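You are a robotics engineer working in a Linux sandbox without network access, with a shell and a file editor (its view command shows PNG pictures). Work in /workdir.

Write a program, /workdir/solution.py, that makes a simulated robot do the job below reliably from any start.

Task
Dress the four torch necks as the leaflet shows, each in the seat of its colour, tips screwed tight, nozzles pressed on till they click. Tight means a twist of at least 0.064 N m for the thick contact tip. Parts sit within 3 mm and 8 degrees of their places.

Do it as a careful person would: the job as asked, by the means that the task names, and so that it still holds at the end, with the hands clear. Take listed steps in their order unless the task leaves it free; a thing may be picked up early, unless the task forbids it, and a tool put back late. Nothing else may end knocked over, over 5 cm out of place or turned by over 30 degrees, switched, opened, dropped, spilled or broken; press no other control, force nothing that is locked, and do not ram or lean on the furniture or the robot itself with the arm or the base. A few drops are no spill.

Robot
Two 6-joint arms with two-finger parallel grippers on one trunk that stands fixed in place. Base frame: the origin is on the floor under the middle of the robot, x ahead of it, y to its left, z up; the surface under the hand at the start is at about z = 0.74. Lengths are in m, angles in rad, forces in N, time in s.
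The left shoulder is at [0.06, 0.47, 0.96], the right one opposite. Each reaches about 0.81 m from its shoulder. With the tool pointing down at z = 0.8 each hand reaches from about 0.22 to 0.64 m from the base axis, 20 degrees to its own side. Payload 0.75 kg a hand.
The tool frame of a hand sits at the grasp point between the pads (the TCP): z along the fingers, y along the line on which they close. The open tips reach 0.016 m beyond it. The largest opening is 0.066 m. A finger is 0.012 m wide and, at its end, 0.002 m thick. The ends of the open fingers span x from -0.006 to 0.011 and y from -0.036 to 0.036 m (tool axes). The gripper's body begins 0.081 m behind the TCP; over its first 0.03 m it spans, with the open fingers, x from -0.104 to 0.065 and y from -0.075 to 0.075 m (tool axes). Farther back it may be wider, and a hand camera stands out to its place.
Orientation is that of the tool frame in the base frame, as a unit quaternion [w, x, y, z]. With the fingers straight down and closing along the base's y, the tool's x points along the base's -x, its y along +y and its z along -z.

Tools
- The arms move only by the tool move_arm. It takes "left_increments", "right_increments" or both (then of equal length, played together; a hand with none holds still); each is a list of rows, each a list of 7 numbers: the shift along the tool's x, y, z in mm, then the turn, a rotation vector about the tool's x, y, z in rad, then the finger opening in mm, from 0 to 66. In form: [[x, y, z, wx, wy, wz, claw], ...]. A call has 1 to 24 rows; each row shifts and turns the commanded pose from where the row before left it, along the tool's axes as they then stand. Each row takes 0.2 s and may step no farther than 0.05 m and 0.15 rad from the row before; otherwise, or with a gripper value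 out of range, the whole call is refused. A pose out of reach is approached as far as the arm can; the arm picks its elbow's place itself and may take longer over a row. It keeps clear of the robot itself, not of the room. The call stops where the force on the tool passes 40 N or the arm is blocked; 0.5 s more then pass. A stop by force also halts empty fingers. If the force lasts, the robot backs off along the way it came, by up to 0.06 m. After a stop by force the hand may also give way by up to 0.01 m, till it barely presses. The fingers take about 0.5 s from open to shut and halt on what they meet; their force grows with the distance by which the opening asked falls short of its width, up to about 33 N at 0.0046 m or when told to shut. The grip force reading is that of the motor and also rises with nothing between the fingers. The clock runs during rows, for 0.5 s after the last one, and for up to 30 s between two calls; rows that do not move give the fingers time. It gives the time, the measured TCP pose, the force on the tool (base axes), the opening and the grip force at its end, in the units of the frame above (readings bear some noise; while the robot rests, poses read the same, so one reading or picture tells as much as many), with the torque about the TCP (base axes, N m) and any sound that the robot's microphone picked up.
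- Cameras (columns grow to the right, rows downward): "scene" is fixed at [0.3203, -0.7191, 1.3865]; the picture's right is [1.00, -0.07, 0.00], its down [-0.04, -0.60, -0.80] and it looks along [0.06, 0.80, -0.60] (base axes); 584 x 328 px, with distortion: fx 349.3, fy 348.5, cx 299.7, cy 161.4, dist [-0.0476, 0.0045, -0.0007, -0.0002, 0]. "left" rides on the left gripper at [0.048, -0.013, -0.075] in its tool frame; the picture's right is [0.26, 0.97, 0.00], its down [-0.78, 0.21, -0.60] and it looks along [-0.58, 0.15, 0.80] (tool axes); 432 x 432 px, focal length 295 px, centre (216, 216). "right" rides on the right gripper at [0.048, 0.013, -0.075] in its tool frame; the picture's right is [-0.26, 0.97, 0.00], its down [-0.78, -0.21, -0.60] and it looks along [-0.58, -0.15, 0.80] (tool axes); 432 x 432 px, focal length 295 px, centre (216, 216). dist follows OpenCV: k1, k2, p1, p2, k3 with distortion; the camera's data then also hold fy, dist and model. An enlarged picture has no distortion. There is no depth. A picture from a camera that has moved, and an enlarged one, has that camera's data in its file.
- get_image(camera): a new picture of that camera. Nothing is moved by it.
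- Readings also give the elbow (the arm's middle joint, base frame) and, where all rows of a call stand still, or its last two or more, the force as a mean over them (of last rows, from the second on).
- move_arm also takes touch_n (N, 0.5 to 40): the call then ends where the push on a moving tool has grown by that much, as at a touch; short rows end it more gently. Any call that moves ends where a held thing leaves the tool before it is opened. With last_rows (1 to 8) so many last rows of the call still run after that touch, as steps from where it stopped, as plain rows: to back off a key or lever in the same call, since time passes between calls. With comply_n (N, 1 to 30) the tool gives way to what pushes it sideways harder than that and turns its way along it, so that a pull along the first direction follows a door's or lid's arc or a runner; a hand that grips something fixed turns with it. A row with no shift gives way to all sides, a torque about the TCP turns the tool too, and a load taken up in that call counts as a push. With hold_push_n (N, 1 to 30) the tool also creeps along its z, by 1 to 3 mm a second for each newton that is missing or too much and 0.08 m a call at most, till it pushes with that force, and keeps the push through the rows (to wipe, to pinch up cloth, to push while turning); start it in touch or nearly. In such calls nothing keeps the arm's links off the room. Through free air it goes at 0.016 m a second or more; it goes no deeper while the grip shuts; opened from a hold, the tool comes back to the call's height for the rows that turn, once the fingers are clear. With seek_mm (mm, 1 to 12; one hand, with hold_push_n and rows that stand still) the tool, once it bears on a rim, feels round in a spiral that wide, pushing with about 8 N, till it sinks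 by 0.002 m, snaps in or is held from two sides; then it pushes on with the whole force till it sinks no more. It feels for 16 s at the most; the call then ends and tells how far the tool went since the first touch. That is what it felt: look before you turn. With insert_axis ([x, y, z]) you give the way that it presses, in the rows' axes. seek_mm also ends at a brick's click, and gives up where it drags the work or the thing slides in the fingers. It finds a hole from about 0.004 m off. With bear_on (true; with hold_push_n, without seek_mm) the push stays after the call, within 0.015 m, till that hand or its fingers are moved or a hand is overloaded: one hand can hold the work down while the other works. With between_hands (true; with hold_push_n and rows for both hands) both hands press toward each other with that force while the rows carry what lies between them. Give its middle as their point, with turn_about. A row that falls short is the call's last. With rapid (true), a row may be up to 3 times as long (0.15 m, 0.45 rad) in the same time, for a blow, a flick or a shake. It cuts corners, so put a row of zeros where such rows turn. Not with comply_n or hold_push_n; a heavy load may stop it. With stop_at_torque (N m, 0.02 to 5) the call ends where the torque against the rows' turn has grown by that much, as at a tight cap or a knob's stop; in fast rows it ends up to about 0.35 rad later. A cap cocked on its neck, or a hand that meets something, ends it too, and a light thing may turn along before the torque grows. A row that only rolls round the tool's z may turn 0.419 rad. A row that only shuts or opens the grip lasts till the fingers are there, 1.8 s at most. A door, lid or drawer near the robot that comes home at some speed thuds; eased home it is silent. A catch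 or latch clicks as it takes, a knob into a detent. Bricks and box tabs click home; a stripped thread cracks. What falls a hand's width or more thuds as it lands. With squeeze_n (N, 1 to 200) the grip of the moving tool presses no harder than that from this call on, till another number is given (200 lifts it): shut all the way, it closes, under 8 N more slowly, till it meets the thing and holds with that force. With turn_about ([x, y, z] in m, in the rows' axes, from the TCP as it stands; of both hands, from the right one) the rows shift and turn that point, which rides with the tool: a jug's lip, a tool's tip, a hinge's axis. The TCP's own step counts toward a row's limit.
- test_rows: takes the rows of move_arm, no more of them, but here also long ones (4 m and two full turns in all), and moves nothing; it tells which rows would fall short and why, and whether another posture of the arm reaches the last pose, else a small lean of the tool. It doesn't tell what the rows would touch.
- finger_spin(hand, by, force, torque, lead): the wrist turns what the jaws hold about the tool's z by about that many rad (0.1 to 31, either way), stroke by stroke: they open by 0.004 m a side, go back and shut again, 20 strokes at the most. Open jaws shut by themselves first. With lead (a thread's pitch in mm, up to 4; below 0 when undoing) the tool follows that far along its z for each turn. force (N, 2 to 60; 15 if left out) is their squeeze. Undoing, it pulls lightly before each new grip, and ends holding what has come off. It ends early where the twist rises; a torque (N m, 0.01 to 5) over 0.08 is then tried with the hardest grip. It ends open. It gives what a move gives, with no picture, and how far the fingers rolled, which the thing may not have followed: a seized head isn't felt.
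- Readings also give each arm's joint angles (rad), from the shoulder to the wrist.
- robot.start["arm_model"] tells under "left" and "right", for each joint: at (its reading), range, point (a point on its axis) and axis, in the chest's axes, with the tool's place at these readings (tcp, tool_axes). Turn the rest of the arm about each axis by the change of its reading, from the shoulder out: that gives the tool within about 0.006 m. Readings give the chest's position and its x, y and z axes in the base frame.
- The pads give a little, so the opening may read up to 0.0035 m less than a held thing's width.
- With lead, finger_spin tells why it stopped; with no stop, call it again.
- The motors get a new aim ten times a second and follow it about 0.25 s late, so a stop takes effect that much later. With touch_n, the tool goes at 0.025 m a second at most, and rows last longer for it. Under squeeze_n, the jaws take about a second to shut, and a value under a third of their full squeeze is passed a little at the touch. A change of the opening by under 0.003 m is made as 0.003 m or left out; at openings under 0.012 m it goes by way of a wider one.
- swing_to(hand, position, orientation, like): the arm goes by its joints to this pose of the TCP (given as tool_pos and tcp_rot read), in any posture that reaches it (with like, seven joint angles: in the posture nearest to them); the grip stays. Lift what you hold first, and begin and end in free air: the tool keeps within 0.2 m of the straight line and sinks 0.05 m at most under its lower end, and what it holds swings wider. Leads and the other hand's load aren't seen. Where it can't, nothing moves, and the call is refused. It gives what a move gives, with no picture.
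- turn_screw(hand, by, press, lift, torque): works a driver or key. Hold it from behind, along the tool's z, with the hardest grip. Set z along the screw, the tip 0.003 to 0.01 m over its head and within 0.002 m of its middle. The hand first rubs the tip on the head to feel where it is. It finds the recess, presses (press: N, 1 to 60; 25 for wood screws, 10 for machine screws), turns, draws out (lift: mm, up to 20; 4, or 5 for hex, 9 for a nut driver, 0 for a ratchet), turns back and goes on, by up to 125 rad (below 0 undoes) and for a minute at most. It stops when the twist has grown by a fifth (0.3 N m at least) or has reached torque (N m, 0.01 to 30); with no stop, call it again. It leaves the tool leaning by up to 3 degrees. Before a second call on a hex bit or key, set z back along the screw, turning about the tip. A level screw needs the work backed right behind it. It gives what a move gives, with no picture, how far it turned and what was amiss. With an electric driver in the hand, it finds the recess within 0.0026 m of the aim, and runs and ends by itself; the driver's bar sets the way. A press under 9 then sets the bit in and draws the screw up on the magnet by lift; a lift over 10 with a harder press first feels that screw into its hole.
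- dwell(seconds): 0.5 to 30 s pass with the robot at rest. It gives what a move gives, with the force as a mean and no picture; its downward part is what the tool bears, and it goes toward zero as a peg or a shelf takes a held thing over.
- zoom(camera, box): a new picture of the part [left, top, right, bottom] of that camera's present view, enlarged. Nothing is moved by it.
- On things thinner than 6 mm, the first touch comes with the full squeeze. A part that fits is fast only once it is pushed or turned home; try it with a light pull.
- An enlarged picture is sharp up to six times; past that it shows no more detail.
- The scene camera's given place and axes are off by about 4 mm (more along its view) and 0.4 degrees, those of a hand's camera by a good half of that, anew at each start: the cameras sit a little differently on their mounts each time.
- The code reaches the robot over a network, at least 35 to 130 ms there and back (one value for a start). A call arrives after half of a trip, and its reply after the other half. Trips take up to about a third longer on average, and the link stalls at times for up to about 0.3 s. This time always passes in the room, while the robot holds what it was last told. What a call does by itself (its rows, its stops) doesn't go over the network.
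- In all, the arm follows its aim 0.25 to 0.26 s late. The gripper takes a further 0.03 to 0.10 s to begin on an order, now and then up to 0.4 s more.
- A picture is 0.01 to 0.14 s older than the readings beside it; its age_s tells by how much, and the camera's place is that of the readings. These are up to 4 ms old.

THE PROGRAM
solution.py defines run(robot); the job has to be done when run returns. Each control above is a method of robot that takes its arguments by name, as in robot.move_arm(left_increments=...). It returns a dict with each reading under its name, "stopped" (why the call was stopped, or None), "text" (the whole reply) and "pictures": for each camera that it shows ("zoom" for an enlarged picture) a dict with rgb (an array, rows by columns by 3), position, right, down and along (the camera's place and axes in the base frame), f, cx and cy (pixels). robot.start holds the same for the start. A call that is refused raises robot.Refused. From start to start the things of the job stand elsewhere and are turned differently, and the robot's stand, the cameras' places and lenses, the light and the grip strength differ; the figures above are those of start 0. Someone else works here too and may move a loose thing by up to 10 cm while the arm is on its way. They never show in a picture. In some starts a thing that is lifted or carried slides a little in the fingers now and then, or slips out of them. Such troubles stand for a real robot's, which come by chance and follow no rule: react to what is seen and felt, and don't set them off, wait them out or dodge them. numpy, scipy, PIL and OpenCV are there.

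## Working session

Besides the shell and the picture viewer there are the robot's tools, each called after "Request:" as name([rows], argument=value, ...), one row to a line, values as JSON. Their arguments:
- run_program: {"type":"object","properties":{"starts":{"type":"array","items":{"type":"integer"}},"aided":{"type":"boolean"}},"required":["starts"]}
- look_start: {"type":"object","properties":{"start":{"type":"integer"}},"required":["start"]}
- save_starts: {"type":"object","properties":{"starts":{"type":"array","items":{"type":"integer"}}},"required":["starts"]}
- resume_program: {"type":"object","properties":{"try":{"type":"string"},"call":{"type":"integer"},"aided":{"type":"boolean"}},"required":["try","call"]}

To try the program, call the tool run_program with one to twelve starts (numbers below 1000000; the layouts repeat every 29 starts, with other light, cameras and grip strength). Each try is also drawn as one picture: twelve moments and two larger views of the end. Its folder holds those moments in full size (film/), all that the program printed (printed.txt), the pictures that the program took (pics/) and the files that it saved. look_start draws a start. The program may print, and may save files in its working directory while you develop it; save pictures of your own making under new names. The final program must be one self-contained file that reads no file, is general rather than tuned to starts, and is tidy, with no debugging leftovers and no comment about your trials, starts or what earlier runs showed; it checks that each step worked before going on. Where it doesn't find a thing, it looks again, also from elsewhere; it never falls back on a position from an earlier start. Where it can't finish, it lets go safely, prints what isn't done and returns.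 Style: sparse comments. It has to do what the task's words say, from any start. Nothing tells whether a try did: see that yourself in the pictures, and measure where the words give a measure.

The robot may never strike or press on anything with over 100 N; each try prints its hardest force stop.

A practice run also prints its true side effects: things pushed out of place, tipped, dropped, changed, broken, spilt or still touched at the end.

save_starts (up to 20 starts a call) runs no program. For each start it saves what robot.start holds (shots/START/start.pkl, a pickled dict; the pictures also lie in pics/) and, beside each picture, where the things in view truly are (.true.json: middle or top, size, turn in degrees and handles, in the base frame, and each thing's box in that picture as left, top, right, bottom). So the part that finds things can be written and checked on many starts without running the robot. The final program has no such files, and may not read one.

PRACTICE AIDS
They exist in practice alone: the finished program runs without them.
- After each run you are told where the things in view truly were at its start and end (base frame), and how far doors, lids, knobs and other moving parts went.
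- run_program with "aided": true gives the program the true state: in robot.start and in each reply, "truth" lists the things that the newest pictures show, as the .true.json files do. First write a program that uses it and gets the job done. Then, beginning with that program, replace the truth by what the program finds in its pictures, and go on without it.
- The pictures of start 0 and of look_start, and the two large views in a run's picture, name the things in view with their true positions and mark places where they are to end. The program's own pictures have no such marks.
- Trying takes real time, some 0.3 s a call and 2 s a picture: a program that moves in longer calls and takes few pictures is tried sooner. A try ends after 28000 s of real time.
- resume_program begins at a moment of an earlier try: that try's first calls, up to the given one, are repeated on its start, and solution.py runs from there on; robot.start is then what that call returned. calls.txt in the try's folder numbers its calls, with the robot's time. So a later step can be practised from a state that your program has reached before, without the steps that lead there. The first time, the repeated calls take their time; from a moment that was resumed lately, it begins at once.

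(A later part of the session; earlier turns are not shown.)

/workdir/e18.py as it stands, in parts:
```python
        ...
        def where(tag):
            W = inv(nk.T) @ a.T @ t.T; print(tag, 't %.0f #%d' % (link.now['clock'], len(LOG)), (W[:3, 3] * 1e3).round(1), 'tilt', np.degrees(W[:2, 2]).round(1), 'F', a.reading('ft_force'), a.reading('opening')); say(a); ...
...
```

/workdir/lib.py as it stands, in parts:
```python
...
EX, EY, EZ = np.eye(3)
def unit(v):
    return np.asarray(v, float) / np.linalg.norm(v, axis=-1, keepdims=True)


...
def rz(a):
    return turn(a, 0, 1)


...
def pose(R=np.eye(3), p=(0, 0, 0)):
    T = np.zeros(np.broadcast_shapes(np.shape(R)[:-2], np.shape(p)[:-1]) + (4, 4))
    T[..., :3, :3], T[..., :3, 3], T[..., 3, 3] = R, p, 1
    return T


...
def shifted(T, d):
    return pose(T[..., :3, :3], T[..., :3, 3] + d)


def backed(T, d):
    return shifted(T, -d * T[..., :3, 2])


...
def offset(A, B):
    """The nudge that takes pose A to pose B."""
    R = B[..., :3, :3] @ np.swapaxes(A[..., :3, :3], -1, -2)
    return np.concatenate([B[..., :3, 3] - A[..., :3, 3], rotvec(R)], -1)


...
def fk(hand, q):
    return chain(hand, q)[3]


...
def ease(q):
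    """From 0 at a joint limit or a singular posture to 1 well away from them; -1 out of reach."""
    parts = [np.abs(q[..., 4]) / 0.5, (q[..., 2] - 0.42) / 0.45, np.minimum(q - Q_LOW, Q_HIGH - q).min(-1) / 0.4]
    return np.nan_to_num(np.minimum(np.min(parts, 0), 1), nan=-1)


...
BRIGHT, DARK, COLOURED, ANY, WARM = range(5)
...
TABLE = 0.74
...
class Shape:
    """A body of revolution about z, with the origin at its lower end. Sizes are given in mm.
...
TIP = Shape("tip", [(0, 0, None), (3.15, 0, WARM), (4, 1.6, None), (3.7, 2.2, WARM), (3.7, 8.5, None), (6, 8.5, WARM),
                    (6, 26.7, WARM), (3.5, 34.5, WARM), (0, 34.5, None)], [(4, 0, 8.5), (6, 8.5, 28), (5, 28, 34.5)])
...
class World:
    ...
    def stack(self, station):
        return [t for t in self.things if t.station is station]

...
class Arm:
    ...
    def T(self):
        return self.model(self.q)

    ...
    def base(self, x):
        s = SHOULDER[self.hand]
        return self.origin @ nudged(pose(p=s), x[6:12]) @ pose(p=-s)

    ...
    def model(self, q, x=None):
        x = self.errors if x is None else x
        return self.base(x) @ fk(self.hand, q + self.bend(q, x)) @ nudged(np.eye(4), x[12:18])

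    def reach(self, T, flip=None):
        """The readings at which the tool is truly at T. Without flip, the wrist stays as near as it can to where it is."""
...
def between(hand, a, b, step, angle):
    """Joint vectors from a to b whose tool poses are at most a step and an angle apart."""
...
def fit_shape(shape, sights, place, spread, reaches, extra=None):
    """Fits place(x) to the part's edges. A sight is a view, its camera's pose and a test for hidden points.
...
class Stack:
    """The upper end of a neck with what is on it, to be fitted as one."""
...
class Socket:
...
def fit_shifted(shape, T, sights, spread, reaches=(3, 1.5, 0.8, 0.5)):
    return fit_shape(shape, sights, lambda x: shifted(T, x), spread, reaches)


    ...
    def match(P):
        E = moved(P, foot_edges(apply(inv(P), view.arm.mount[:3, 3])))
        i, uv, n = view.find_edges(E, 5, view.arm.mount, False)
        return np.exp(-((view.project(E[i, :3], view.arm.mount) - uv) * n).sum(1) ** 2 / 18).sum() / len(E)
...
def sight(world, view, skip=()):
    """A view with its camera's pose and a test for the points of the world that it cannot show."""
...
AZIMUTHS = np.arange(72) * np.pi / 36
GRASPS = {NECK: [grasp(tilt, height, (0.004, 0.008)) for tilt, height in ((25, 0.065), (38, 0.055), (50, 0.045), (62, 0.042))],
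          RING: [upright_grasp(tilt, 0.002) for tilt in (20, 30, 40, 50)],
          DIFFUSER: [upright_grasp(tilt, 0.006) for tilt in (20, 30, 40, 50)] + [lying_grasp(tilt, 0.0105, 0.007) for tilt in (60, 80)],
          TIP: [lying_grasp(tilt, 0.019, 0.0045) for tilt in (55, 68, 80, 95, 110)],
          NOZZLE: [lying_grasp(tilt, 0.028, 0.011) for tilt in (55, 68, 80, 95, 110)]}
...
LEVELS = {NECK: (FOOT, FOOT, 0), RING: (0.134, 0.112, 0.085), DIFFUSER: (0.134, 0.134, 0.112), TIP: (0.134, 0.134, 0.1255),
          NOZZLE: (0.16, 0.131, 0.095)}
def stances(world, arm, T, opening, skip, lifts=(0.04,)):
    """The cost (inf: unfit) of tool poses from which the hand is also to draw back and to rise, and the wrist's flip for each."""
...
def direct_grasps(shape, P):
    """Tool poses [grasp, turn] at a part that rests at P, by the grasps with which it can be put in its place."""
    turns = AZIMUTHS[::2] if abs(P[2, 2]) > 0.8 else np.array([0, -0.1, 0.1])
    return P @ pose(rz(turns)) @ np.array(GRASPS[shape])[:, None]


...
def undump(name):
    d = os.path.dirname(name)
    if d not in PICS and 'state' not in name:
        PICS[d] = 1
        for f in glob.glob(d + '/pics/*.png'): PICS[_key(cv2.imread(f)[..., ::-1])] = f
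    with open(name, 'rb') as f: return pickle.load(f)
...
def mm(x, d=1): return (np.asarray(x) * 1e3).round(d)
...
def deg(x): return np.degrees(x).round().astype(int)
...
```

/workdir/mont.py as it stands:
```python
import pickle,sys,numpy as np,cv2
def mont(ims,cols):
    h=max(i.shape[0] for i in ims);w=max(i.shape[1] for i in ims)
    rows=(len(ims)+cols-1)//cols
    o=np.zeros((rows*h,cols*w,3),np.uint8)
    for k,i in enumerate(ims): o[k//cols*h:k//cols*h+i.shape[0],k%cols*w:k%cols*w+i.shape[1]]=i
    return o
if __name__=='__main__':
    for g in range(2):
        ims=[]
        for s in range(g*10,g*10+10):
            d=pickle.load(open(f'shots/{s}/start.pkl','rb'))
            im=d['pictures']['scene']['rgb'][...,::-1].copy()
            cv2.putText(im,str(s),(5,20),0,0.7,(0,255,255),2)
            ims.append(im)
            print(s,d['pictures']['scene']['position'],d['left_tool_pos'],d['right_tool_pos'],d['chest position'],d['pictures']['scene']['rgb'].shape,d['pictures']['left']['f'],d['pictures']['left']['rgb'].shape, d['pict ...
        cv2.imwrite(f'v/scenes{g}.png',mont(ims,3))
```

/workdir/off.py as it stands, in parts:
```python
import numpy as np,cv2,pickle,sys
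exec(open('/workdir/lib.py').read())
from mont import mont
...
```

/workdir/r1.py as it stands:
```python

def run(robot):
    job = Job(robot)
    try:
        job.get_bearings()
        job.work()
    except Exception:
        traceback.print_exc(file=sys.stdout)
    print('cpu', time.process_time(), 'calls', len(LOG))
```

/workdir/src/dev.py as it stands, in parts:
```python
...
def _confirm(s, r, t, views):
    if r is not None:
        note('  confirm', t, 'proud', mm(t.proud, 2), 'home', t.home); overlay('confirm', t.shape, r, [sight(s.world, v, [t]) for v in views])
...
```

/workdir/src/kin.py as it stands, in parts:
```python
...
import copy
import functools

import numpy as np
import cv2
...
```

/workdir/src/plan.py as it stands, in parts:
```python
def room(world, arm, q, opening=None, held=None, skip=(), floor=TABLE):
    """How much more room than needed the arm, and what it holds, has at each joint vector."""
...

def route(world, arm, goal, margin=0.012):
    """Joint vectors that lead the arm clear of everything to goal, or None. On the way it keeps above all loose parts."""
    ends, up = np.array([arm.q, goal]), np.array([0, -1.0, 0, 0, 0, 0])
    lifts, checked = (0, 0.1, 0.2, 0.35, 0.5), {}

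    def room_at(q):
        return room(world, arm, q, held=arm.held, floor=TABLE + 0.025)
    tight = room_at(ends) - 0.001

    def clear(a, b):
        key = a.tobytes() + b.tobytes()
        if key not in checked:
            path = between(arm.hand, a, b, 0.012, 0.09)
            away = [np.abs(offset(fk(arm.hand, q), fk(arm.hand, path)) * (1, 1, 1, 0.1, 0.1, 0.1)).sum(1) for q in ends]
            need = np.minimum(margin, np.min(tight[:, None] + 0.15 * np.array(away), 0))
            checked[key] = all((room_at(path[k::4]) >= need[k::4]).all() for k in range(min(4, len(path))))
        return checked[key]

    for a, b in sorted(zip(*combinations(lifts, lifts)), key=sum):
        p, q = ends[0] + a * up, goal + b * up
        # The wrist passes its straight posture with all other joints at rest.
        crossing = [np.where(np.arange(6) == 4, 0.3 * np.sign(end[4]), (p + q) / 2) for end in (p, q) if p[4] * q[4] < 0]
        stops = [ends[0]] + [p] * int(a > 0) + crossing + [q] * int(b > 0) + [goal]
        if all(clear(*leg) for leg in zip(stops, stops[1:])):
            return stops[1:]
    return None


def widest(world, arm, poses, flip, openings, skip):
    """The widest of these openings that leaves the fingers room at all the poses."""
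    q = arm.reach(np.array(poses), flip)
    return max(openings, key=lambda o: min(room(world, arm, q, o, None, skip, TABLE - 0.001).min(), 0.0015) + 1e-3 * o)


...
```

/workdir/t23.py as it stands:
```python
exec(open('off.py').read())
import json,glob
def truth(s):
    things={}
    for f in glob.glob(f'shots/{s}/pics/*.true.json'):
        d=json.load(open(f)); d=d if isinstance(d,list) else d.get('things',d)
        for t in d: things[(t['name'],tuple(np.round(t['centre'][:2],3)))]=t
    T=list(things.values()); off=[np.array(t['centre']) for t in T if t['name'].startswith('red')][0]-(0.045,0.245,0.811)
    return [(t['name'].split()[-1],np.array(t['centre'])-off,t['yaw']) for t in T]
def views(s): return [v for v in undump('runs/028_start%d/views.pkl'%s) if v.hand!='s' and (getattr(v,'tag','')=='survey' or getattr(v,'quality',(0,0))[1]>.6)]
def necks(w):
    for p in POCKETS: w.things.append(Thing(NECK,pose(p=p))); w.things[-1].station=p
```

View /workdir/v/a.jpg

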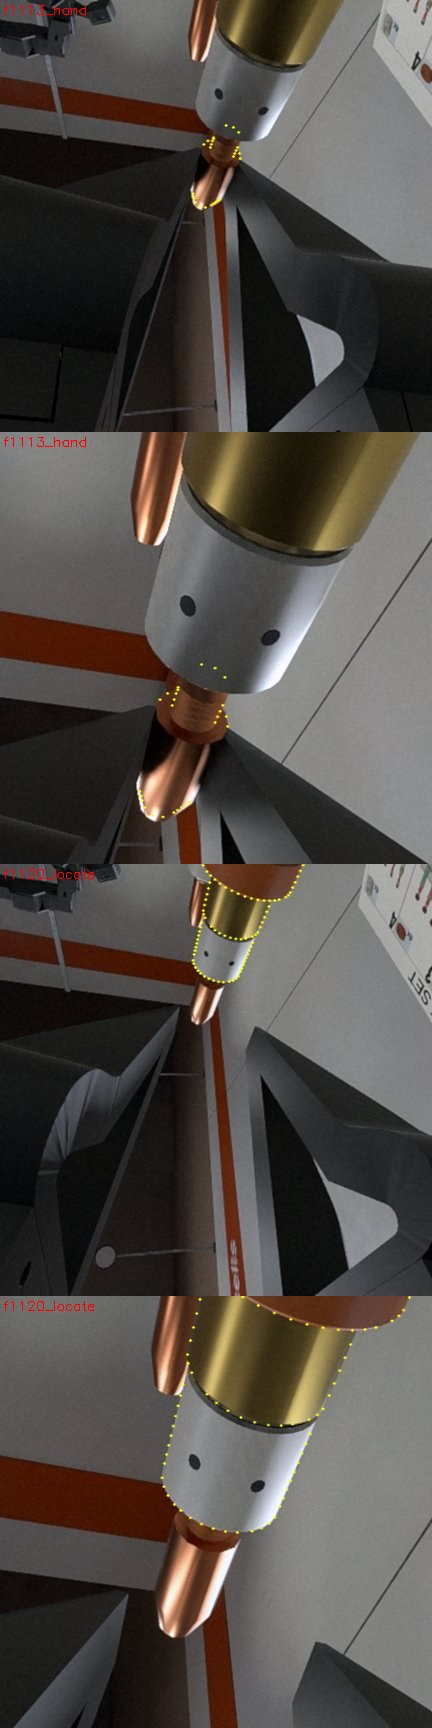

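```bash
cd /workdir && cat > t31.py <<'E'
import re,sys
exec(open('/workdir/lib.py').read())
a,b=int(sys.argv[2]),int(sys.argv[3])
for l in open(sys.argv[1]+'/moves.txt'):
    m=re.match(r'#(\d+) ([\d.]+) (\w) n(\d+) p \[(.*?)\] q \[(.*?)\] F \[(.*?)\] M \[(.*?)\] op (\S+) (\S+)(.*)',l)
    if not m or not a<=int(m[1])<=b: continue
    q=np.radians([float(x) for x in m[6].split()]); T=fk('left' if m[3]=='l' else 'right',q)
    print(m[1],m[2],m[3],'n'+m[4],'az %.0f tilt %.0f'%(np.degrees(np.arctan2(T[1,2],T[0,2])),np.degrees(np.arccos(-T[2,2]))),'p',' '.join(m[5].split()),'q',*deg(q),'F',m[7].replace(',',''),'Mz',m[8].split(',')[2],'op',m[9],m[10],re.sub(r"[{}']|squeeze_n|stop_at_",'',m[11])[:60])
E
python t31.py runs/033_start2 600 618; python t31.py runs/033_start2 790 800;  python t31.py runs/033_start2 895 948; grep -E 'confirm tip' runs/033_start2/notes.txt | awk '{printf "%s:%s ", $1,$6}'
```

```text
601 830.5 r n2 az 79 tilt 73 p -1.2 -38.7 905.8 q 34 37 92 -74 -45 55 F -4.2 -2.4 0.8 Mz  -0.09 op 0.011 13.9  : 12 
602 835.3 r n21 az -4 tilt 68 p -4.4 -35.7 904.7 q 63 43 80 98 -59 -61 F -2.9 -5.4 2.7 Mz  0.11 op 0.011 15.2   
603 836.5 r n2 az -4 tilt 67 p -4.4 -36. 902.3 q 63 44 79 99 -59 -62 F -2.7 -6.6 1.2 Mz  0.06 op 0.0262 0.1  : 200 
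604 841.4 r n21 az 78 tilt 73 p -1.5 -39. 904.9 q 34 37 93 -72 -45 54 F -6.1 -3.2 1.4 Mz  -0.08 op 0.0262 0.1   
607 843.9 r n2 az 79 tilt 73 p -1.6 -38.2 905.8 q 34 37 92 -73 -45 55 F -4.3 -2.8 2.6 Mz  0.05 op 0.011 11.5  : 12 
608 848.7 r n21 az -4 tilt 67 p -4.2 -35.7 904.6 q 63 43 80 98 -59 -61 F -2.6 -5.4 3.3 Mz  0.08 op 0.011 11.6   
609 849.7 r n2 az -4 tilt 67 p -4.8 -36.7 901.7 q 63 43 80 98 -59 -61 F -3.1 -7.1 2.0 Mz  0.06 op 0.0262 0.0  : 200 
610 854.5 r n21 az 78 tilt 73 p -2. -39.9 905. q 34 37 93 -73 -45 55 F -5.9 -2.8 1.5 Mz  -0.07 op 0.0262 0.1   
613 857.0 r n2 az 79 tilt 73 p -1.8 -39.2 905.4 q 34 37 92 -74 -45 56 F -3.2 -1.9 2.7 Mz  0.08 op 0.011 11.2  : 12 
614 861.8 r n21 az -4 tilt 68 p -4.7 -35.2 904. q 63 43 80 98 -59 -61 F -3.3 -6.1 3.0 Mz  0.09 op 0.011 12.0   
615 863.0 r n2 az -4 tilt 67 p -4.9 -34.8 901.7 q 63 44 79 99 -59 -62 F 0.9 -1.1 0.3 Mz  -0.05 op 0.0262 0.1  : 200 
616 867.9 r n21 az 79 tilt 73 p -0.6 -38.1 904. q 34 37 92 -73 -45 55 F -5.7 -2.9 1.2 Mz  -0.07 op 0.0262 0.1   
790 1214.8 l n21 az 6 tilt 67 p -3.5 36.9 906.3 q -61 40 85 -98 -59 58 F -3.8 6.8 1.3 Mz  -0.05 op 0.0258 0.0   
793 1217.5 l n2 az 7 tilt 66 p -3.3 36. 905.5 q -61 40 85 -98 -59 59 F -2.9 4.0 1.6 Mz  -0.14 op 0.011 12.6  : 12 
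794 1222.3 l n21 az -77 tilt 71 p -0.5 38.3 904.7 q -29 35 96 76 -47 -54 F -5.1 2.4 2.9 Mz  0.07 op 0.011 12.3   
795 1223.5 l n2 az -77 tilt 71 p -0.2 38.5 904.4 q -29 35 96 76 -47 -54 F -3.2 1.6 2.1 Mz  -0.06 op 0.0262 0.1  : 200 
796 1228.4 l n21 az 7 tilt 67 p -3.2 35.7 905.6 q -61 41 85 -98 -59 59 F -2.9 6.6 0.2 Mz  -0.07 op 0.0262 0.1   
799 1231.0 l n2 az 6 tilt 67 p -2.6 34.1 906.1 q -61 41 84 -98 -59 59 F -1.6 -1.0 0.6 Mz  0.1 op 0.011 10.2  : 12 
800 1235.8 l n21 az -77 tilt 71 p -0.7 38. 905.3 q -29 35 96 76 -46 -54 F -6.6 1.7 1.8 Mz  0.06 op 0.011 9.7   
895 1440.5 l n17 az 6 tilt 66 p -6.1 35.5 902.5 q -61 40 86 -98 -58 58 F -3.8 6.6 1.1 Mz  -0.09 op 0.0258 0.1   
898 1442.0 l n2 az 7 tilt 66 p -1.8 38. 902.1 q -60 41 85 -98 -58 58 F -3.6 3.5 1.1 Mz  0.1 op 0.0258 0.1   
899 1443.0 l n2 az 7 tilt 66 p -3.8 37. 899.3 q -61 41 85 -98 -58 58 F -2.3 5.2 1.0 Mz  0.03 op 0.0258 0.0   
900 1444.2 l n2 az 7 tilt 66 p -3.9 36.6 899.3 q -61 41 85 -98 -58 58 F -2.1 3.2 0.5 Mz  0.09 op 0.0106 33.2  : 200 
901 1452.0 l n24 az -55 tilt 69 p -2.2 39.9 900. q -37 30 108 35 -31 -29 F -3.8 1.8 1.4 Mz  0.1 op 0.0106 33.9  torque: 0.09 
902 1453.3 l n2 az -55 tilt 69 p -2.6 39.6 899.4 q -37 30 108 36 -30 -29 F -4.0 2.6 0.6 Mz  -0.03 op 0.0258 0.2  : 200 
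903 1457.3 l n17 az 6 tilt 67 p -3.2 36.3 902.9 q -61 41 85 -97 -58 58 F -2.8 6.6 1.3 Mz  -0.08 op 0.0258 0.1   
906 1459.0 l n2 az 6 tilt 67 p -3.2 36.2 903. q -61 41 85 -98 -58 58 F -2.4 3.0 1.9 Mz  0.04 op 0.0106 32.8  : 200 
907 1462.9 l n23 az -13 tilt 68 p -2.1 38.1 903.5 q -56 33 101 -72 -41 45 F -0.6 0.8 2.6 Mz  -0.1 op 0.0106 33.2  torque: 0.09 stopped in row 8 (left hand): the force on the
908 1464.1 l n2 az -13 tilt 67 p -2.3 39.7 902.1 q -56 33 101 -74 -41 45 F -1.9 3.2 0.0 Mz  -0.05 op 0.0258 0.1  : 200 
909 1465.5 l n4 az 7 tilt 66 p -4.9 36.9 904.5 q -61 40 85 -98 -59 58 F -2.9 7.0 2.3 Mz  -0.08 op 0.0258 0.0   
912 1467.0 l n2 az 7 tilt 66 p -3.6 36.5 901.7 q -61 41 85 -98 -58 58 F -4.4 5.7 1.1 Mz  0.05 op 0.0258 0.1   
913 1468.2 l n2 az 7 tilt 66 p -3.2 36.3 901.3 q -61 41 85 -98 -59 58 F -4.3 5.7 2.8 Mz  -0.12 op 0.0106 33.5  : 200 
914 1472.2 l n24 az -12 tilt 67 p -1.1 38.1 902. q -56 34 100 -75 -42 46 F -0.4 2.0 0.6 Mz  -0.11 op 0.0106 33.1  torque: 0.09 stopped in row 9 (left hand): the force on the
915 1473.4 l n2 az -12 tilt 68 p -1. 37.9 902.6 q -56 34 100 -74 -42 46 F 0.7 0.2 0.5 Mz  -0.04 op 0.0258 0.1  : 200 
916 1474.8 l n4 az 6 tilt 66 p -5.3 36.3 904.1 q -61 40 86 -98 -58 58 F -3.7 6.7 1.0 Mz  -0.05 op 0.0258 0.0   
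919 1476.7 l n4 az 6 tilt 67 p -46.4 31.6 919.9 q -66 36 90 -100 -63 57 F 4.0 -6.6 -3.1 Mz  -0.14 op 0.0258 0.2   
920 1482.4 l n24 az -48 tilt 14 p -144.8 392.8 1047.5 q -6 -22 116 -9 76 5 F 3.3 -0.8 1.9 Mz  -0.05 op 0.0258 0.0   
921 1483.6 l n3 az -43 tilt 1 p -200.4 449.3 1051.4 q 0 -28 119 -1 88 0 F 3.9 -0.3 3.4 Mz  -0.05 op 0.0258 0.1   
922 1487.0 r n14 az 15 tilt 3 p 93.2 -229.2 792. q 28 54 55 -1 69 64 F -8.5 -4.7 0.6 Mz  0.1 op 0.0388 0.1   
924 1488.5 r n2 az 15 tilt 3 p 93.7 -228.9 792.2 q 28 54 55 -1 69 64 F -9.7 -4.6 1.2 Mz  0.07 op 0.027 0.1  : 200 
925 1489.7 r n3 az 20 tilt 4 p 97.3 -229.2 772.9 q 27 56 55 0 66 65 F 0.9 -0.2 2.3 Mz  0.08 op 0.027 0.1   
926 1490.8 r n2 az 17 tilt 4 p 97.4 -229.5 758.7 q 27 57 56 -1 64 65 F 0.2 0.3 2.1 Mz  -0.03 op 0.027 0.0   
927 1492.0 r n2 az 15 tilt 3 p 96.2 -230.4 757.6 q 27 57 56 -1 64 65 F -5.7 -2.2 4.1 Mz  -0.02 op 0.0106 32.8  : 200 
928 1493.8 r n5 az 18 tilt 3 p 97.1 -230.3 794.6 q 27 54 55 -1 68 65 F 8.3 4.3 -3.4 Mz  -0.04 op 0.0106 33.6   
930 1497.3 r n24 az 34 tilt 56 p 114.7 -120.8 887.1 q 34 36 87 -8 1 42 F 0.9 0.9 -2.2 Mz  -0.03 op 0.0106 32.7   
931 1503.2 r n24 az 40 tilt 99 p -5. -114.5 935.6 q 40 34 119 0 -71 4 F 1.3 -0.9 1.6 Mz  0.04 op 0.0106 32.5   
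932 1504.0 r n1 az 40 tilt 99 p -5.3 -114.9 935.3 q 40 34 119 0 -72 4 F 1.2 0.9 2.5 Mz  0.06 op 0.0106 32.7   
933 1505.2 r n3 az 40 tilt 97 p -7.9 -114.7 914.1 q 40 36 119 0 -73 4 F -1.3 -3.1 2.7 Mz  0.01 op 0.0106 32.6   
936 1506.6 r n2 az 40 tilt 98 p -7. -115.3 910.8 q 40 37 119 0 -74 3 F -2.5 -1.2 3.4 Mz  0.0 op 0.0106 33.2   
937 1507.7 r n2 az 40 tilt 98 p -7.4 -113.9 909.1 q 40 38 119 0 -74 3 F -1.5 -3.0 1.5 Mz  0.0 op 0.0106 33.0   
938 1508.7 r n2 az 40 tilt 98 p -6.8 -114.3 909.3 q 40 38 119 0 -74 3 F -0.3 1.0 -0.3 Mz  0.07 op 0.0106 32.8   
939 1509.7 r n2 az 40 tilt 98 p -7.3 -113.9 909.5 q 40 38 119 0 -74 2 F 2.2 1.0 0.0 Mz  0.05 op 0.0106 33.0   
940 1510.7 r n2 az 40 tilt 97 p -9.3 -113.5 907.8 q 40 38 119 0 -74 2 F 0.7 1.0 -1.9 Mz  0.0 op 0.0106 33.2   
941 1511.7 r n2 az 40 tilt 97 p -6.9 -114.8 908.4 q 40 38 119 0 -74 2 F -0.8 -0.9 -1.4 Mz  -0.01 op 0.0106 33.1   
942 1512.7 r n2 az 40 tilt 98 p -7.5 -114.1 909.7 q 40 38 119 0 -74 3 F 2.1 0.3 -4.8 Mz  0.04 op 0.0106 32.9   
943 1514.3 r n5 az 40 tilt 97 p -7.4 -114.8 904.2 q 40 38 119 0 -74 3 F -3.1 -1.5 5.8 Mz  0.01 op 0.0106 33.4   
944 1515.3 r n2 az 40 tilt 98 p -7.5 -114.6 904.1 q 40 38 119 0 -75 2 F -3.3 -2.0 6.2 Mz  -0.01 op 0.0106 33.4   
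945 1516.5 r n2 az 40 tilt 97 p -7.2 -115.3 899.7 q 40 39 119 1 -74 2 F -1.0 -2.0 2.6 Mz  0.05 op 0.0258 0.0  : 200 
946 1517.9 r n4 az 40 tilt 97 p -36.9 -146.9 899. q 40 36 128 0 -82 2 F 2.3 2.3 -5.0 Mz  0.08 op 0.0258 0.0   
#575:5.35 #579:5.35 #588:4.51 #594:4.67 #600:4.43 #606:3.66 #612:3.69 #618:3.19 #626:3.41 #634:3.02 #641:2.59 #647:2.4 #653:2.29 #659:1.73 #667:1.68 #674:1.41 #680:1.28 #686:0.86 #692:0.66 #698:0.4 #704:0.25 #712:0.1 #718:-0.03 #724:0.15 #730:0.11 #768:5.18 #771:5.34 #780:5.22 #786:5.19 #792:5.01 #798:4.69 #804:4.25 #810:4.08 #817:3.61 #825:3.07 #832:2.95 #838:2.72 #844:2.34 #850:1.99 #856:1.76 #862:1.51 #868:1.16 #875:0.68 #881:0.7 #889:0.42 #897:0.44 #905:0.42 #911:0.54 #918:0.7 #948:5.19 #951:5.25 #962:4.68 #971:4.53 #980:4.06 #989:3.56 #998:3.24 #1007:2.96 #1015:2.56 #1023:2.49 #1031:1.46 #1040:0.91 #1046:1.56 #1056:1.14 #1063:0.83 #1069:0.55 #1075:0.25 #1082:0.47 #1089:0.57 #1096:0.54 
```

```bash
cd /workdir && grep -E '^(907|914|1076|1083|1090)\b' runs/033_start2/calls.txt | cut -c1-400; head -3 runs/033_start2/calls.txt | cut -c1-200; grep -h 'stopped' runs/033_start2/moves.txt | sed 's/.*stopped/stopped/' | sort | uniq -c; python t31.py runs/033_start2 1020 1097 | grep -E 'n(1[0-9]|2[0-9])' | cut -c1-170
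```

```text
907 1462.9 s move_arm
914 1472.2 s move_arm
1076 1768.7 s move_arm
1083 1785.6 s move_arm
1090 1798.8 s move_arm
1 2.2 s move_arm
2 6.0 s move_arm
3 9.0 s move_arm
      1 stopped in row 15 (right hand): the torque grew by the amount asked; the commanded pose is
      1 stopped in row 8 (left hand): the force on the tool passed its limit at 40 N (the readings
      1 stopped in row 8 (right hand): the torque grew by the amount asked; the commanded pose is 
      1 stopped in row 9 (left hand): the force on the tool passed its limit at 40 N (the readings
1020 1664.1 r n24 az 96 tilt 84 p 0.3 -111.5 903.7 q 21 44 88 -84 -74 51 F -5.7 -0.9 1.3 Mz  -0.06 op 0.0262 0.1   
1025 1673.1 r n24 az -13 tilt 78 p -3.2 -106.2 900.9 q 61 42 92 88 -70 -46 F -2.4 -5.2 1.6 Mz  0.06 op 0.011 10.7   
1028 1680.7 r n24 az 95 tilt 84 p 1.6 -110.3 903.4 q 21 44 88 -84 -74 51 F -5.6 -2.6 1.8 Mz  -0.06 op 0.0258 0.0   
1034 1690.7 r n24 az -12 tilt 78 p -3.4 -107.4 899.2 q 61 42 93 88 -70 -45 F -2.8 -4.9 2.2 Mz  0.09 op 0.011 12.3   
1037 1698.3 r n24 az 96 tilt 84 p 1.6 -112.6 901. q 21 44 88 -84 -75 51 F -5.6 -0.8 1.4 Mz  -0.01 op 0.0262 0.0   
1042 1706.5 r n24 az 38 tilt 81 p -5.1 -112. 899.4 q 42 29 119 5 -49 2 F 2.8 2.2 0.1 Mz  0.03 op 0.0106 32.8  torque: 0.09 
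1044 1711.1 r n14 az 102 tilt 84 p 0.9 -112.1 902. q 20 47 80 -90 -80 55 F -6.9 -1.6 1.4 Mz  -0.09 op 0.0258 0.1   
1050 1721.0 r n24 az -13 tilt 78 p -4.1 -106.9 901.2 q 61 42 92 88 -70 -45 F -2.9 -5.4 3.5 Mz  0.07 op 0.011 11.6   
1053 1728.7 r n24 az 96 tilt 84 p -0.3 -110.7 903.5 q 21 44 88 -84 -75 51 F -6.9 -1.6 1.5 Mz  -0.03 op 0.0262 0.1   
1059 1738.1 r n24 az 38 tilt 81 p -3.5 -109.6 900.8 q 42 29 119 5 -49 1 F 0.5 0.5 0.9 Mz  0.06 op 0.0106 32.7  torque: 0.09 
1061 1742.7 r n14 az 103 tilt 84 p 0.7 -110.6 902.4 q 21 47 80 -90 -80 55 F -7.1 -2.1 2.0 Mz  -0.13 op 0.0258 0.1   
1065 1754.3 r n24 az 38 tilt 81 p -3.7 -109.2 901.7 q 42 30 119 6 -49 1 F 1.4 0.7 -0.2 Mz  0.12 op 0.0106 33.0  torque: 0.09 
1067 1758.9 r n14 az 103 tilt 84 p 0.1 -110.7 900.4 q 21 48 80 -90 -80 55 F -7.2 -2.3 2.3 Mz  -0.09 op 0.0266 0.0   
1071 1764.5 r n24 az 83 tilt 83 p -2.3 -110.1 900.2 q 23 39 99 -72 -65 43 F -3.7 -0.6 0.3 Mz  -0.06 op 0.0106 33.1  torque: 0.09 stopped in row 8 (right hand): the torque
1078 1779.7 r n24 az 38 tilt 81 p -4.4 -110.2 899.3 q 42 30 119 5 -49 1 F 1.3 -1.1 0.6 Mz  0.12 op 0.0106 33.3  torque: 0.09 
1080 1784.1 r n14 az 103 tilt 84 p 1.8 -112.5 899.8 q 20 48 80 -90 -80 55 F -6.9 -1.6 2.4 Mz  -0.11 op 0.0258 0.0   
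1085 1794.0 r n24 az 64 tilt 82 p -5.2 -110.6 900.4 q 29 32 113 -44 -55 27 F -1.2 0.4 0.9 Mz  -0.11 op 0.0084 32.8  torque: 0.09 stopped in row 15 (right hand): the torqu
1092 1809.4 r n24 az 38 tilt 81 p -4.2 -111.3 899.6 q 42 29 119 5 -49 2 F 1.9 0.1 0.3 Mz  -0.01 op 0.0106 33.0  torque: 0.09 
1094 1814.1 r n14 az 103 tilt 84 p 0.8 -110.6 902.1 q 21 48 80 -90 -80 55 F -6.7 -1.3 2.4 Mz  -0.08 op 0.0255 0.1   
```

```bash
cd /workdir && cp -r src src_old3 && python - <<'E'
import re
s=open('src/plan.py').read()
a=s.index('def route('); b=s.index('def widest(')
s=s[:a]+'''def exits(arm, q):
    """Postures a little away from q, higher or drawn back, the nearest first."""
    T, lifted = arm.model(q), [q - a * np.eye(6)[1] for a in (0, 0.1, 0.2, 0.35, 0.5)]
    moves = (0, 0.05), (0, 0.1), (0, 0.17), (0.04, 0), (0.04, 0.06), (0.05, 0.13), (0.1, 0.05), (0.1, 0.15)
    drawn = [arm.reach(shifted(backed(T, back), up * EZ), np.sign(q[4])) for back, up in moves]
    return sorted(lifted + [p for p in drawn if ease(p) > 0.1 and np.abs(p - q).max() < 1], key=lambda p: np.abs(p - q).sum())


def route(world, arm, start, goal, margin=0.012):
    """Joint vectors that lead the arm clear of everything to goal, or None. On the way it keeps above all loose parts."""
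    ends, checked = np.array([start, goal]), {}

    def room_at(q):
        return room(world, arm, q, held=arm.held, floor=TABLE + 0.025)
    tight = room_at(ends) - 0.001

    def clear(a, b):
        key = a.tobytes() + b.tobytes()
        if key not in checked:
            path = between(arm.hand, a, b, 0.012, 0.09)
            away = [np.abs(offset(fk(arm.hand, q), fk(arm.hand, path)) * (1, 1, 1, 0.1, 0.1, 0.1)).sum(1) for q in ends]
            need = np.minimum(margin, np.min(tight[:, None] + 0.15 * np.array(away), 0))
            checked[key] = all((room_at(path[k::4]) >= need[k::4]).all() for k in range(min(4, len(path))))
        return checked[key]

    pairs = [(p, q) for p in exits(arm, start) for q in exits(arm, goal)]
    pairs.sort(key=lambda pair: np.abs(ends - pair).sum())
    for raised in (0, 0.3, 0.6):
        for p, q in pairs:
            middle = (p + q) / 2 - raised * np.eye(6)[1]
            # The wrist passes its straight posture with all other joints at rest.
            over = [np.where(np.arange(6) == 4, 0.3 * np.sign(end[4]), middle) for end in (p, q) if p[4] * q[4] < 0]
            stops = [start, p] + (over or [middle] * (raised > 0)) + [q, goal]
            legs = [(a, b) for a, b in zip(stops, stops[1:]) if (a != b).any()]
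            if clear(start, p) and clear(q, goal) and all(clear(*leg) for leg in legs):
                return [b for _, b in legs] or [goal]
    return None


'''+s[b:]
open('src/plan.py','w').write(s)
E
./mk r1.py; cat t30.py | head -40; grep -n 'travel\|SETBACK\|TAKE\|PUT' runs/033_start0/notes.txt | tail -20 | cut -c1-170
```

```text
exec(open('/workdir/t23.py').read())
ims=[]
for s in (2,4,5,7,12,14,17):
    V=views(s); w=World(); t=time.time(); w.leaflet=undump('leaf.pkl')[s]; S=undump('runs/028_start%d/s0.pkl'%s)
    for v in V: v.arm=S['L' if v.hand=='left' else 'R']
    find_parts(w,V,[]); read_colours(w,V); tr=truth(s)
    err=[]
    for n,c,yaw in tr:
        if n=='neck': continue
        p=min([t for t in w.loose() if t.shape.name==n],key=lambda t:np.linalg.norm(t.middle-c))
        err.append('%s(%.2f)%.1f'%(n[0],p.share,1e3*np.linalg.norm((p.middle-c)[:2]))+('' if p.upright else '/%.0f'%np.degrees(wrap(np.arctan2(p.T[1,2],p.T[0,2])-np.radians(yaw),np.pi))))
    print(s,len(w.loose()),[t.colour[0] for t in w.things[:4]],[x.colour[0] for x in w.seats],*err,'%.1fs'%(time.time()-t))

    if s in (4,7,14):
        for p in w.loose(NOZZLE)[:4]:
            v=min(V,key=lambda v: np.linalg.norm(v.project(p.middle) - v.c)); E=moved(p.T,p.shape.edges(apply(inv(p.T),v.T[:3,3]),0.003)); u=(v.project(p.middle)*2).astype(int)
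            im=cv2.copyMakeBorder(draw(v,E,2),90,90,90,90,0); ims.append(im[u[1]:u[1]+180,u[0]:u[0]+180])
cv2.imwrite('v/a.png',mont(ims,4))
83:#190 270   travel missed [-14  23 128  59 -27 -39] [ -71   49   41   49  116 -114]
86:#190 270 TAKE green neck [-25. 245. 811.] left cost 0.0 tilt 50 az -45 op 33 skew 0.0 q [-16  30 121  54 -27 -36]
87:#191 272 !! SETBACK out of reach < glide withdraw travel reach_for take
88:#191 272   travel missed [-14  23 128  59 -27 -39] [ -71   51   28   54  123 -104]
91:#191 272 TAKE green neck [-25. 245. 811.] left cost 0.0 tilt 50 az -45 op 33 skew 0.0 q [-16  30 121  54 -27 -36]
92:#191 272 !! SETBACK out of reach < glide withdraw travel reach_for take
93:#191 272   travel missed [-14  23 128  59 -27 -39] [ -71   51   28   54  123 -104]
96:#191 272 TAKE green neck [-25. 245. 811.] left cost 0.0 tilt 62 az -60 op 33 skew 0.0 q [ -8  38 118  68 -48 -31]
97:#191 272 !! SETBACK out of reach < glide withdraw travel reach_for take
98:#191 272   travel missed [ -4  33 123  73 -50 -32] [ -71   51   28   54  123 -104]
101:#191 272 TAKE green neck [-25. 245. 811.] left cost 0.0 tilt 50 az -45 op 33 skew 0.0 q [-16  30 121  54 -27 -36]
102:#191 272 !! SETBACK out of reach < glide withdraw travel reach_for take
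103:#191 272   travel missed [-14  23 128  59 -27 -39] [ -71   51   28   54  123 -104]
106:#191 272 TAKE green neck [-25. 245. 811.] left cost 0.0 tilt 62 az -60 op 33 skew 0.0 q [ -8  38 118  68 -48 -31]
107:#191 272 !! SETBACK out of reach < glide withdraw travel reach_for take
108:#191 272   travel missed [ -4  33 123  73 -50 -32] [ -71   51   28   54  123 -104]
111:#191 272 TAKE green neck [-25. 245. 811.] left cost 0.0 tilt 50 az -60 op 33 skew 0.0 q [-11  33 115  83 -35 -49]
112:#191 272 !! SETBACK out of reach < glide withdraw travel reach_for take
113:#191 272   travel missed [ -8  27 120  89 -37 -52] [ -71   51   28   54  123 -104]
115:#191 272 !! SETBACK out of reach < persist work run <module> _run_code
```

```bash
cd /workdir && cat > t32.py <<'E'
exec(open('/workdir/lib.py').read())
import sys
j=undump(sys.argv[1]); w=j.world; rng=np.random.default_rng(1)
for arm in j.arms:
    arm.claw=33; arm.held=None; Q=[]
    for t in w.things:
        if t.station and t is w.stack(t.station)[-1]:
            T=t.T@pose(rz(AZIMUTHS[::2]))@np.array(GRASPS[t.shape])[:,None]
        elif t.station: continue
        else: T=direct_grasps(t.shape,t.T)
        c,f=stances(w,arm,T,0.033,[t]); ok=np.argwhere(c<3)
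        for k in ok[rng.permutation(len(ok))[:6 if t.station else 2]]:
            Q.append(arm.reach(backed(T[tuple(k)],0.04),f[tuple(k)]))
    print(arm.hand,len(Q))
    fails=0;ts=[];ln=[]
    for n in range(60):
        a,b=[Q[i] for i in rng.choice(len(Q),2,replace=False)]
        if n%6==0: a=arm.rest
        t0=time.time(); p=route(w,arm,a,b); ts.append(time.time()-t0)
        if p is None:
            fails+=1; print('fail',deg(a),deg(b),'%.1f'%ts[-1],route(w,arm,a,arm.rest) is not None,route(w,arm,arm.rest,b) is not None, mm(room(w,arm,np.array([a,b]),floor=TABLE+0.025)))
    print('fails',fails,'t',np.mean(ts).round(2),np.max(ts).round(1))
E
python t32.py runs/033_start0/state0184.pkl; python t32.py runs/033_start2/state1097.pkl
```

```text
left 39
fail [ -32   58   38   25   95 -118] [-27  46  61 -24  69  76] 0.1 False True [7.1 7.2]
fail [-26  34  91 -45  36  72] [-24  56  56 -23  47  44] 0.2 True False [7.3 4.1]
fail [-24  56  56 -23  47  44] [-12  39  75 -26  60  75] 0.1 False True [4.1 7.1]
fail [-24  56  56 -23  47  44] [-38   2 148 -29  -8  19] 0.1 False False [4.1 7.3]
fail [-38   2 148 -29  -8  19] [ -63   45   89   69   54 -126] 0.2 False True [7.3 6.7]
fails 5 t 0.14 0.3
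right 28
fails 0 t 0.06 0.1
left 31
fails 0 t 0.09 0.3
right 32
fails 0 t 0.09 0.2
```

```bash
cd /workdir && python - <<'E'
s=open('src/plan.py').read()
a=s.index('def route('); b=s.index('def widest(')
s=s[:a]+'''def route(world, arm, start, goal, margin=0.012):
    """Joint vectors that lead the arm clear of everything to goal, or None. On the way it keeps above all loose parts.

    Where an end has less room than the margin, the room has to grow with the distance from it.
    """
    ends = np.array([start, goal])

    def room_at(q):
        return room(world, arm, q, held=arm.held, floor=TABLE + 0.025)
    tight = room_at(ends) - 0.001

    @functools.cache
    def clear(a, b, growth):
        path = between(arm.hand, a, b, 0.012, 0.09)
        away = [np.abs(offset(fk(arm.hand, q), fk(arm.hand, path)) * (1, 1, 1, 0.1, 0.1, 0.1)).sum(1) for q in ends]
        need = np.minimum(margin, np.min(tight[:, None] + growth * np.array(away), 0))
        return all((room_at(path[k::4]) >= need[k::4]).all() for k in range(min(4, len(path))))

    pairs = sorted(itertools.product(exits(arm, start), exits(arm, goal)), key=lambda pair: np.abs(ends - pair).sum())
    for growth, raised, (p, q) in itertools.product((0.15, 0.06, 0.015), (0, 0.3, 0.6), pairs):
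        middle = (p + q) / 2 - raised * np.eye(6)[1]
        # The wrist passes its straight posture with all other joints at rest.
        over = [np.where(np.arange(6) == 4, 0.3 * np.sign(end[4]), middle) for end in (p, q) if p[4] * q[4] < 0]
        stops = [tuple(s) for s in [start, p] + (over or [middle] * (raised > 0)) + [q, goal]]
        legs = list(zip(stops, stops[1:]))
        if all(clear(a, b, growth) for a, b in legs[-1:] + legs[:-1]):
            return [np.array(b) for a, b in legs if a != b] or [goal]
    return None


'''+s[b:]
open('src/plan.py','w').write(s)
s=open('src/kin.py').read()
s=s.replace("import functools\n","import functools\nimport itertools\n")
open('src/kin.py','w').write(s)
E
./mk r1.py; python t32.py runs/033_start0/state0184.pkl; python t32.py runs/033_start2/state0533.pkl; ls runs/033_start2/state* | tr '\n' ' ' | sed 's/runs.033_start2.state//g'
```

```text
left 39
fail [-24  56  56 -23  47  44] [-38   2 148 -29  -8  19] 0.9 True False [4.1 7.3]
fail [-38   2 148 -29  -8  19] [ -63   45   89   69   54 -126] 0.7 False True [7.3 6.7]
fails 2 t 0.15 0.9
right 28
fails 0 t 0.04 0.1
left 34
fails 0 t 0.15 1.0
right 34
fails 0 t 0.05 0.6
0073.pkl 0104.pkl 0145.pkl 0147.pkl 0156.pkl 0179.pkl 0189.pkl 0212.pkl 0224.pkl 0247.pkl 0257.pkl 0279.pkl 0291.pkl 0321.pkl 0332.pkl 0351.pkl 0358.pkl 0377.pkl 0389.pkl 0408.pkl 0419.pkl 0435.pkl 0446.pkl 0465.pkl 0473.pkl 0490.pkl 0502.pkl 0533.pkl 0557.pkl 0575.pkl 0731.pkl 0740.pkl 0768.pkl 0919.pkl 0928.pkl 0948.pkl 1097.pkl 1107.pkl 1169.pkl 1214.pkl 1233.pkl 1282.pkl 1326.pkl 1370.pkl 1416.pkl 
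```

```bash
cd /workdir && cat > t33.py <<'E'
exec(open('/workdir/off.py').read())
import glob
order=list(LEVELS)
def shares(world,station,shape,views,base,skip):
    clear,_,rest=LEVELS[shape]; sights=[sight(world,v,skip) for v in views]
    across=unit(np.cross(base[:3,3]-views[0].T[:3,3],EZ))
    def fit(h): return fit_shape(shape,sights,lambda x: pose(np.eye(3),base[:3,3]+x[0]*across+(h+x[1])*EZ),[0.001,0.003],(3,1.5,0.8,0.5))
    T,s,n=max(map(fit,np.arange(rest,rest+0.011 if shape is TIP else clear,0.004)),key=lambda f:f[1])
    return '%s %.2f/%d h%.1f'%(shape.name[:3],s,n,1e3*(T[2,3]-base[2,3]-rest))
fs=sorted(glob.glob('runs/033_start2/f*_confirm.pkl'))+['runs/033_start2/f1120_locate.pkl']
for f in fs[:13]+fs[13::9]+fs[-1:]:
    shape,T,views,w=undump(f)
    for v in views: v.arm.held=None
    st=min(w.seats+w.pockets,key=lambda s:np.linalg.norm(s.T[:2,3]-T[:2,3])); stack=w.stack(st); top=stack[-1]
    def loc(parts):
        if not parts: return st.T
        P,s,_=fit_shifted(Stack(parts),st.T,[sight(w,v,stack) for v in views],[0.001,0.001,0.0005]); return P if s>0.4 else st.T
    nxt=order[order.index(top.shape)+1]
    print(f[-17:-4],shares(w,st,top.shape,views,loc(stack[:-1]),[top]),'| absent',shares(w,st,nxt,views,loc(stack),[]))
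E
python t33.py
```

```text
f0179_confirm nec 0.70/418 h0.8 | absent rin 0.12/65 h15.2
f0212_confirm nec 0.85/607 h0.2 | absent rin 0.34/50 h0.6
f0247_confirm nec 0.77/978 h0.2 | absent rin 0.14/190 h0.8
f0279_confirm nec 0.72/956 h0.6 | absent rin 0.14/192 h0.6
f0321_confirm rin 0.94/188 h-0.5 | absent dif 0.22/202 h1.2
f0351_confirm rin 0.94/206 h-0.5 | absent dif 0.24/206 h1.2
f0377_confirm rin 0.93/206 h-0.1 | absent dif 0.26/201 h1.1
f0408_confirm rin 0.85/194 h-0.0 | absent dif 0.30/162 h0.5
f0435_confirm dif 0.73/218 h-0.4 | absent tip 0.08/146 h9.7
f0465_confirm dif 0.89/232 h-0.2 | absent tip 0.10/127 h3.3
f0490_confirm dif 0.74/260 h-0.7 | absent tip 0.07/106 h0.0
f0533_confirm dif 0.77/298 h-0.3 | absent tip 0.21/129 h-0.0
f0575_confirm tip 0.54/166 h5.3 | absent noz 0.06/414 h10.2
f0579_confirm tip 0.79/184 h5.3 | absent noz 0.18/276 h56.7
f0641_confirm tip 0.74/162 h2.7 | absent noz 0.22/336 h35.8
f0698_confirm tip 0.76/130 h0.4 | absent noz 0.17/297 h39.7
f0786_confirm tip 0.62/174 h5.2 | absent noz 0.20/353 h36.3
f0844_confirm tip 0.76/160 h2.3 | absent noz 0.12/342 h36.2
f0905_confirm tip 0.71/152 h0.4 | absent noz 0.18/410 h16.2
f0998_confirm tip 0.50/152 h3.2 | absent noz 0.18/407 h15.8
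f1069_confirm tip 0.53/122 h0.3 | absent noz 0.14/426 h15.2
/f1120_locate tip 0.35/136 h4.1 | absent noz 0.09/386 h4.7
```

```bash
cd /workdir && cat > t34.py <<'E'
exec(open('/workdir/t33.py').read().split('fs=sorted')[0])
fs=sorted(glob.glob('runs/033_start2/f*_confirm.pkl'))+['runs/033_start2/f1120_locate.pkl']
def mk(l): return Shape("tip", [(0, 0, None), (3.15, 0, l), (4, 1.6, None), (3.7, 2.2, l), (3.7, 8.5, None), (6, 8.5, l), (6, 26.7, l), (3.5, 34.5, l), (0, 34.5, None)], [(4, 0, 8.5), (6, 8.5, 28), (5, 28, 34.5)])
edges=TIP.looks
out={}
for f in fs[8:]:
    shape,T,views,w=undump(f)
    for v in views: v.arm.held=None
    st=min(w.seats+w.pockets,key=lambda s:np.linalg.norm(s.T[:2,3]-T[:2,3])); stack=w.stack(st); top=[t for t in stack if t.shape is TIP]
    below=[t for t in stack if t not in top]
    P,s,_=fit_shifted(Stack(below),st.T,[sight(w,v,stack) for v in views],[0.001,0.001,0.0005])
    r=[]
    for l in (WARM,ANY,COLOURED):
        TIP.looks=mk(l).looks; r.append(shares(w,st,TIP,views,P,top)[4:])
    print(f[-16:-12],bool(top),*r,sep='  ')
E
python t34.py
```

```text
0435  False  0.08/146 h9.7  0.24/142 h1.7  0.08/146 h9.8
0465  False  0.10/127 h3.3  0.14/126 h3.4  0.10/127 h3.3
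0490  False  0.07/106 h0.0  0.33/141 h1.8  0.07/106 h0.0
0533  False  0.21/129 h-0.0  0.34/128 h0.8  0.20/129 h-0.0
0575  True  0.54/166 h5.3  0.79/168 h5.4  0.48/166 h5.4
0579  True  0.79/184 h5.3  0.97/184 h5.3  0.78/184 h5.3
0588  True  0.64/172 h4.5  0.83/172 h4.6  0.58/170 h4.5
0594  True  0.79/174 h4.7  0.83/174 h4.7  0.79/174 h4.7
0600  True  0.78/170 h4.4  0.91/170 h4.3  0.76/170 h4.4
0606  True  0.64/168 h3.6  0.84/168 h3.7  0.63/168 h3.6
0612  True  0.77/166 h3.7  0.83/166 h3.6  0.75/166 h3.7
0618  True  0.62/164 h3.2  0.84/164 h3.3  0.56/164 h3.2
0626  True  0.84/164 h3.4  0.96/164 h3.3  0.84/164 h3.4
0634  True  0.78/162 h3.0  0.98/162 h2.9  0.78/162 h3.0
0641  True  0.74/162 h2.7  0.79/162 h2.4  0.74/162 h2.6
0647  True  0.70/162 h2.4  0.93/162 h2.1  0.67/162 h2.4
0653  True  0.74/156 h2.3  0.91/157 h2.3  0.71/156 h2.3
0659  True  0.75/158 h1.7  0.89/158 h1.7  0.76/158 h1.7
0667  True  0.76/158 h1.7  0.91/158 h1.6  0.76/158 h1.7
0674  True  0.82/152 h1.5  0.82/152 h1.5  0.82/152 h1.4
0680  True  0.81/154 h1.3  0.95/154 h1.2  0.81/154 h1.3
0686  True  0.85/132 h0.9  0.98/132 h0.9  0.84/132 h0.9
0692  True  0.85/132 h0.6  0.95/130 h0.8  0.84/132 h0.6
0698  True  0.76/130 h0.4  0.92/130 h0.4  0.72/130 h0.4
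0704  True  0.84/132 h0.2  0.99/132 h0.3  0.81/132 h0.2
0712  True  0.81/130 h0.1  0.88/130 h0.1  0.78/130 h0.1
0718  True  0.81/130 h-0.0  0.93/130 h0.0  0.78/130 h-0.0
0724  True  0.82/130 h0.1  0.95/130 h0.1  0.81/130 h0.1
0730  True  0.85/132 h0.1  0.92/132 h0.1  0.83/132 h0.1
0768  True  0.79/176 h5.3  0.89/176 h5.2  0.78/176 h5.3
0771  True  0.76/190 h5.4  0.90/190 h5.3  0.76/190 h5.4
0780  True  0.60/172 h5.2  0.83/172 h5.1  0.60/172 h5.2
0786  True  0.62/174 h5.2  0.80/174 h5.1  0.61/174 h5.2
0792  True  0.73/172 h5.0  0.90/172 h4.9  0.70/172 h5.0
0798  True  0.69/170 h4.7  0.86/170 h4.6  0.69/170 h4.7
0804  True  0.71/171 h4.2  0.93/168 h4.2  0.70/171 h4.2
0810  True  0.72/168 h4.1  0.90/168 h3.9  0.72/168 h4.1
0817  True  0.70/168 h3.6  0.93/168 h3.5  0.70/168 h3.6
0825  True  0.75/164 h3.0  0.91/164 h3.0  0.74/164 h3.0
0832  True  0.71/164 h3.0  0.92/164 h2.9  0.70/164 h3.0
0838  True  0.72/164 h2.7  0.91/164 h2.7  0.71/164 h2.7
0844  True  0.76/160 h2.3  0.93/160 h2.2  0.73/160 h2.3
0850  True  0.71/154 h1.9  0.89/158 h2.0  0.69/154 h1.9
0856  True  0.85/156 h1.8  0.97/156 h1.7  0.84/156 h1.8
0862  True  0.76/156 h1.5  0.92/156 h1.3  0.76/156 h1.5
0868  True  0.68/154 h1.2  0.95/152 h1.0  0.68/154 h1.2
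0875  True  0.66/150 h0.7  0.87/150 h0.7  0.67/150 h0.7
0881  True  0.78/152 h0.7  0.94/152 h0.6  0.77/152 h0.7
0889  True  0.74/136 h0.4  0.88/132 h0.4  0.74/136 h0.4
0897  True  0.85/142 h0.5  0.94/144 h0.4  0.85/140 h0.4
0905  True  0.71/152 h0.4  0.91/152 h0.3  0.70/152 h0.3
0911  True  0.75/152 h0.5  0.93/148 h0.5  0.76/152 h0.5
0918  True  0.78/152 h0.7  0.91/152 h0.6  0.78/152 h0.7
0948  True  0.76/160 h5.2  0.93/160 h5.2  0.75/160 h5.2
0951  True  0.71/166 h5.3  0.76/170 h5.9  0.69/166 h5.3
0962  True  0.44/162 h4.7  0.88/162 h4.7  0.44/162 h4.7
0971  True  0.48/162 h4.6  0.75/168 h5.2  0.48/162 h4.5
0980  True  0.39/160 h4.0  0.84/128 h1.7  0.38/160 h4.0
0989  True  0.42/158 h3.6  0.84/158 h3.6  0.42/158 h3.6
0998  True  0.50/152 h3.2  0.78/130 h1.8  0.48/156 h3.3
1007  True  0.40/146 h2.9  0.75/126 h1.5  0.40/156 h3.3
1015  True  0.49/140 h2.6  0.79/144 h2.9  0.48/140 h2.6
1023  True  0.59/138 h2.4  0.79/136 h2.5  0.58/138 h2.4
1031  True  0.59/126 h1.5  0.82/126 h1.6  0.60/126 h1.5
1040  True  0.57/126 h1.0  0.85/126 h1.1  0.58/126 h1.0
1046  True  0.61/127 h1.5  0.79/126 h1.6  0.59/127 h1.5
1056  True  0.53/124 h0.8  0.89/124 h0.8  0.54/124 h0.8
1063  True  0.61/124 h0.7  0.83/124 h0.7  0.61/124 h0.7
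1069  True  0.53/122 h0.3  0.83/122 h0.5  0.52/122 h0.3
1075  True  0.37/124 h0.2  0.84/124 h0.4  0.38/124 h0.3
1082  True  0.46/124 h0.3  0.87/124 h0.4  0.46/124 h0.3
1089  True  0.53/124 h0.5  0.81/124 h0.6  0.54/124 h0.6
1096  True  0.55/124 h0.4  0.85/124 h0.5  0.56/124 h0.5
f112  True  0.35/136 h4.1  0.83/142 h5.6  0.43/134 h4.0
```

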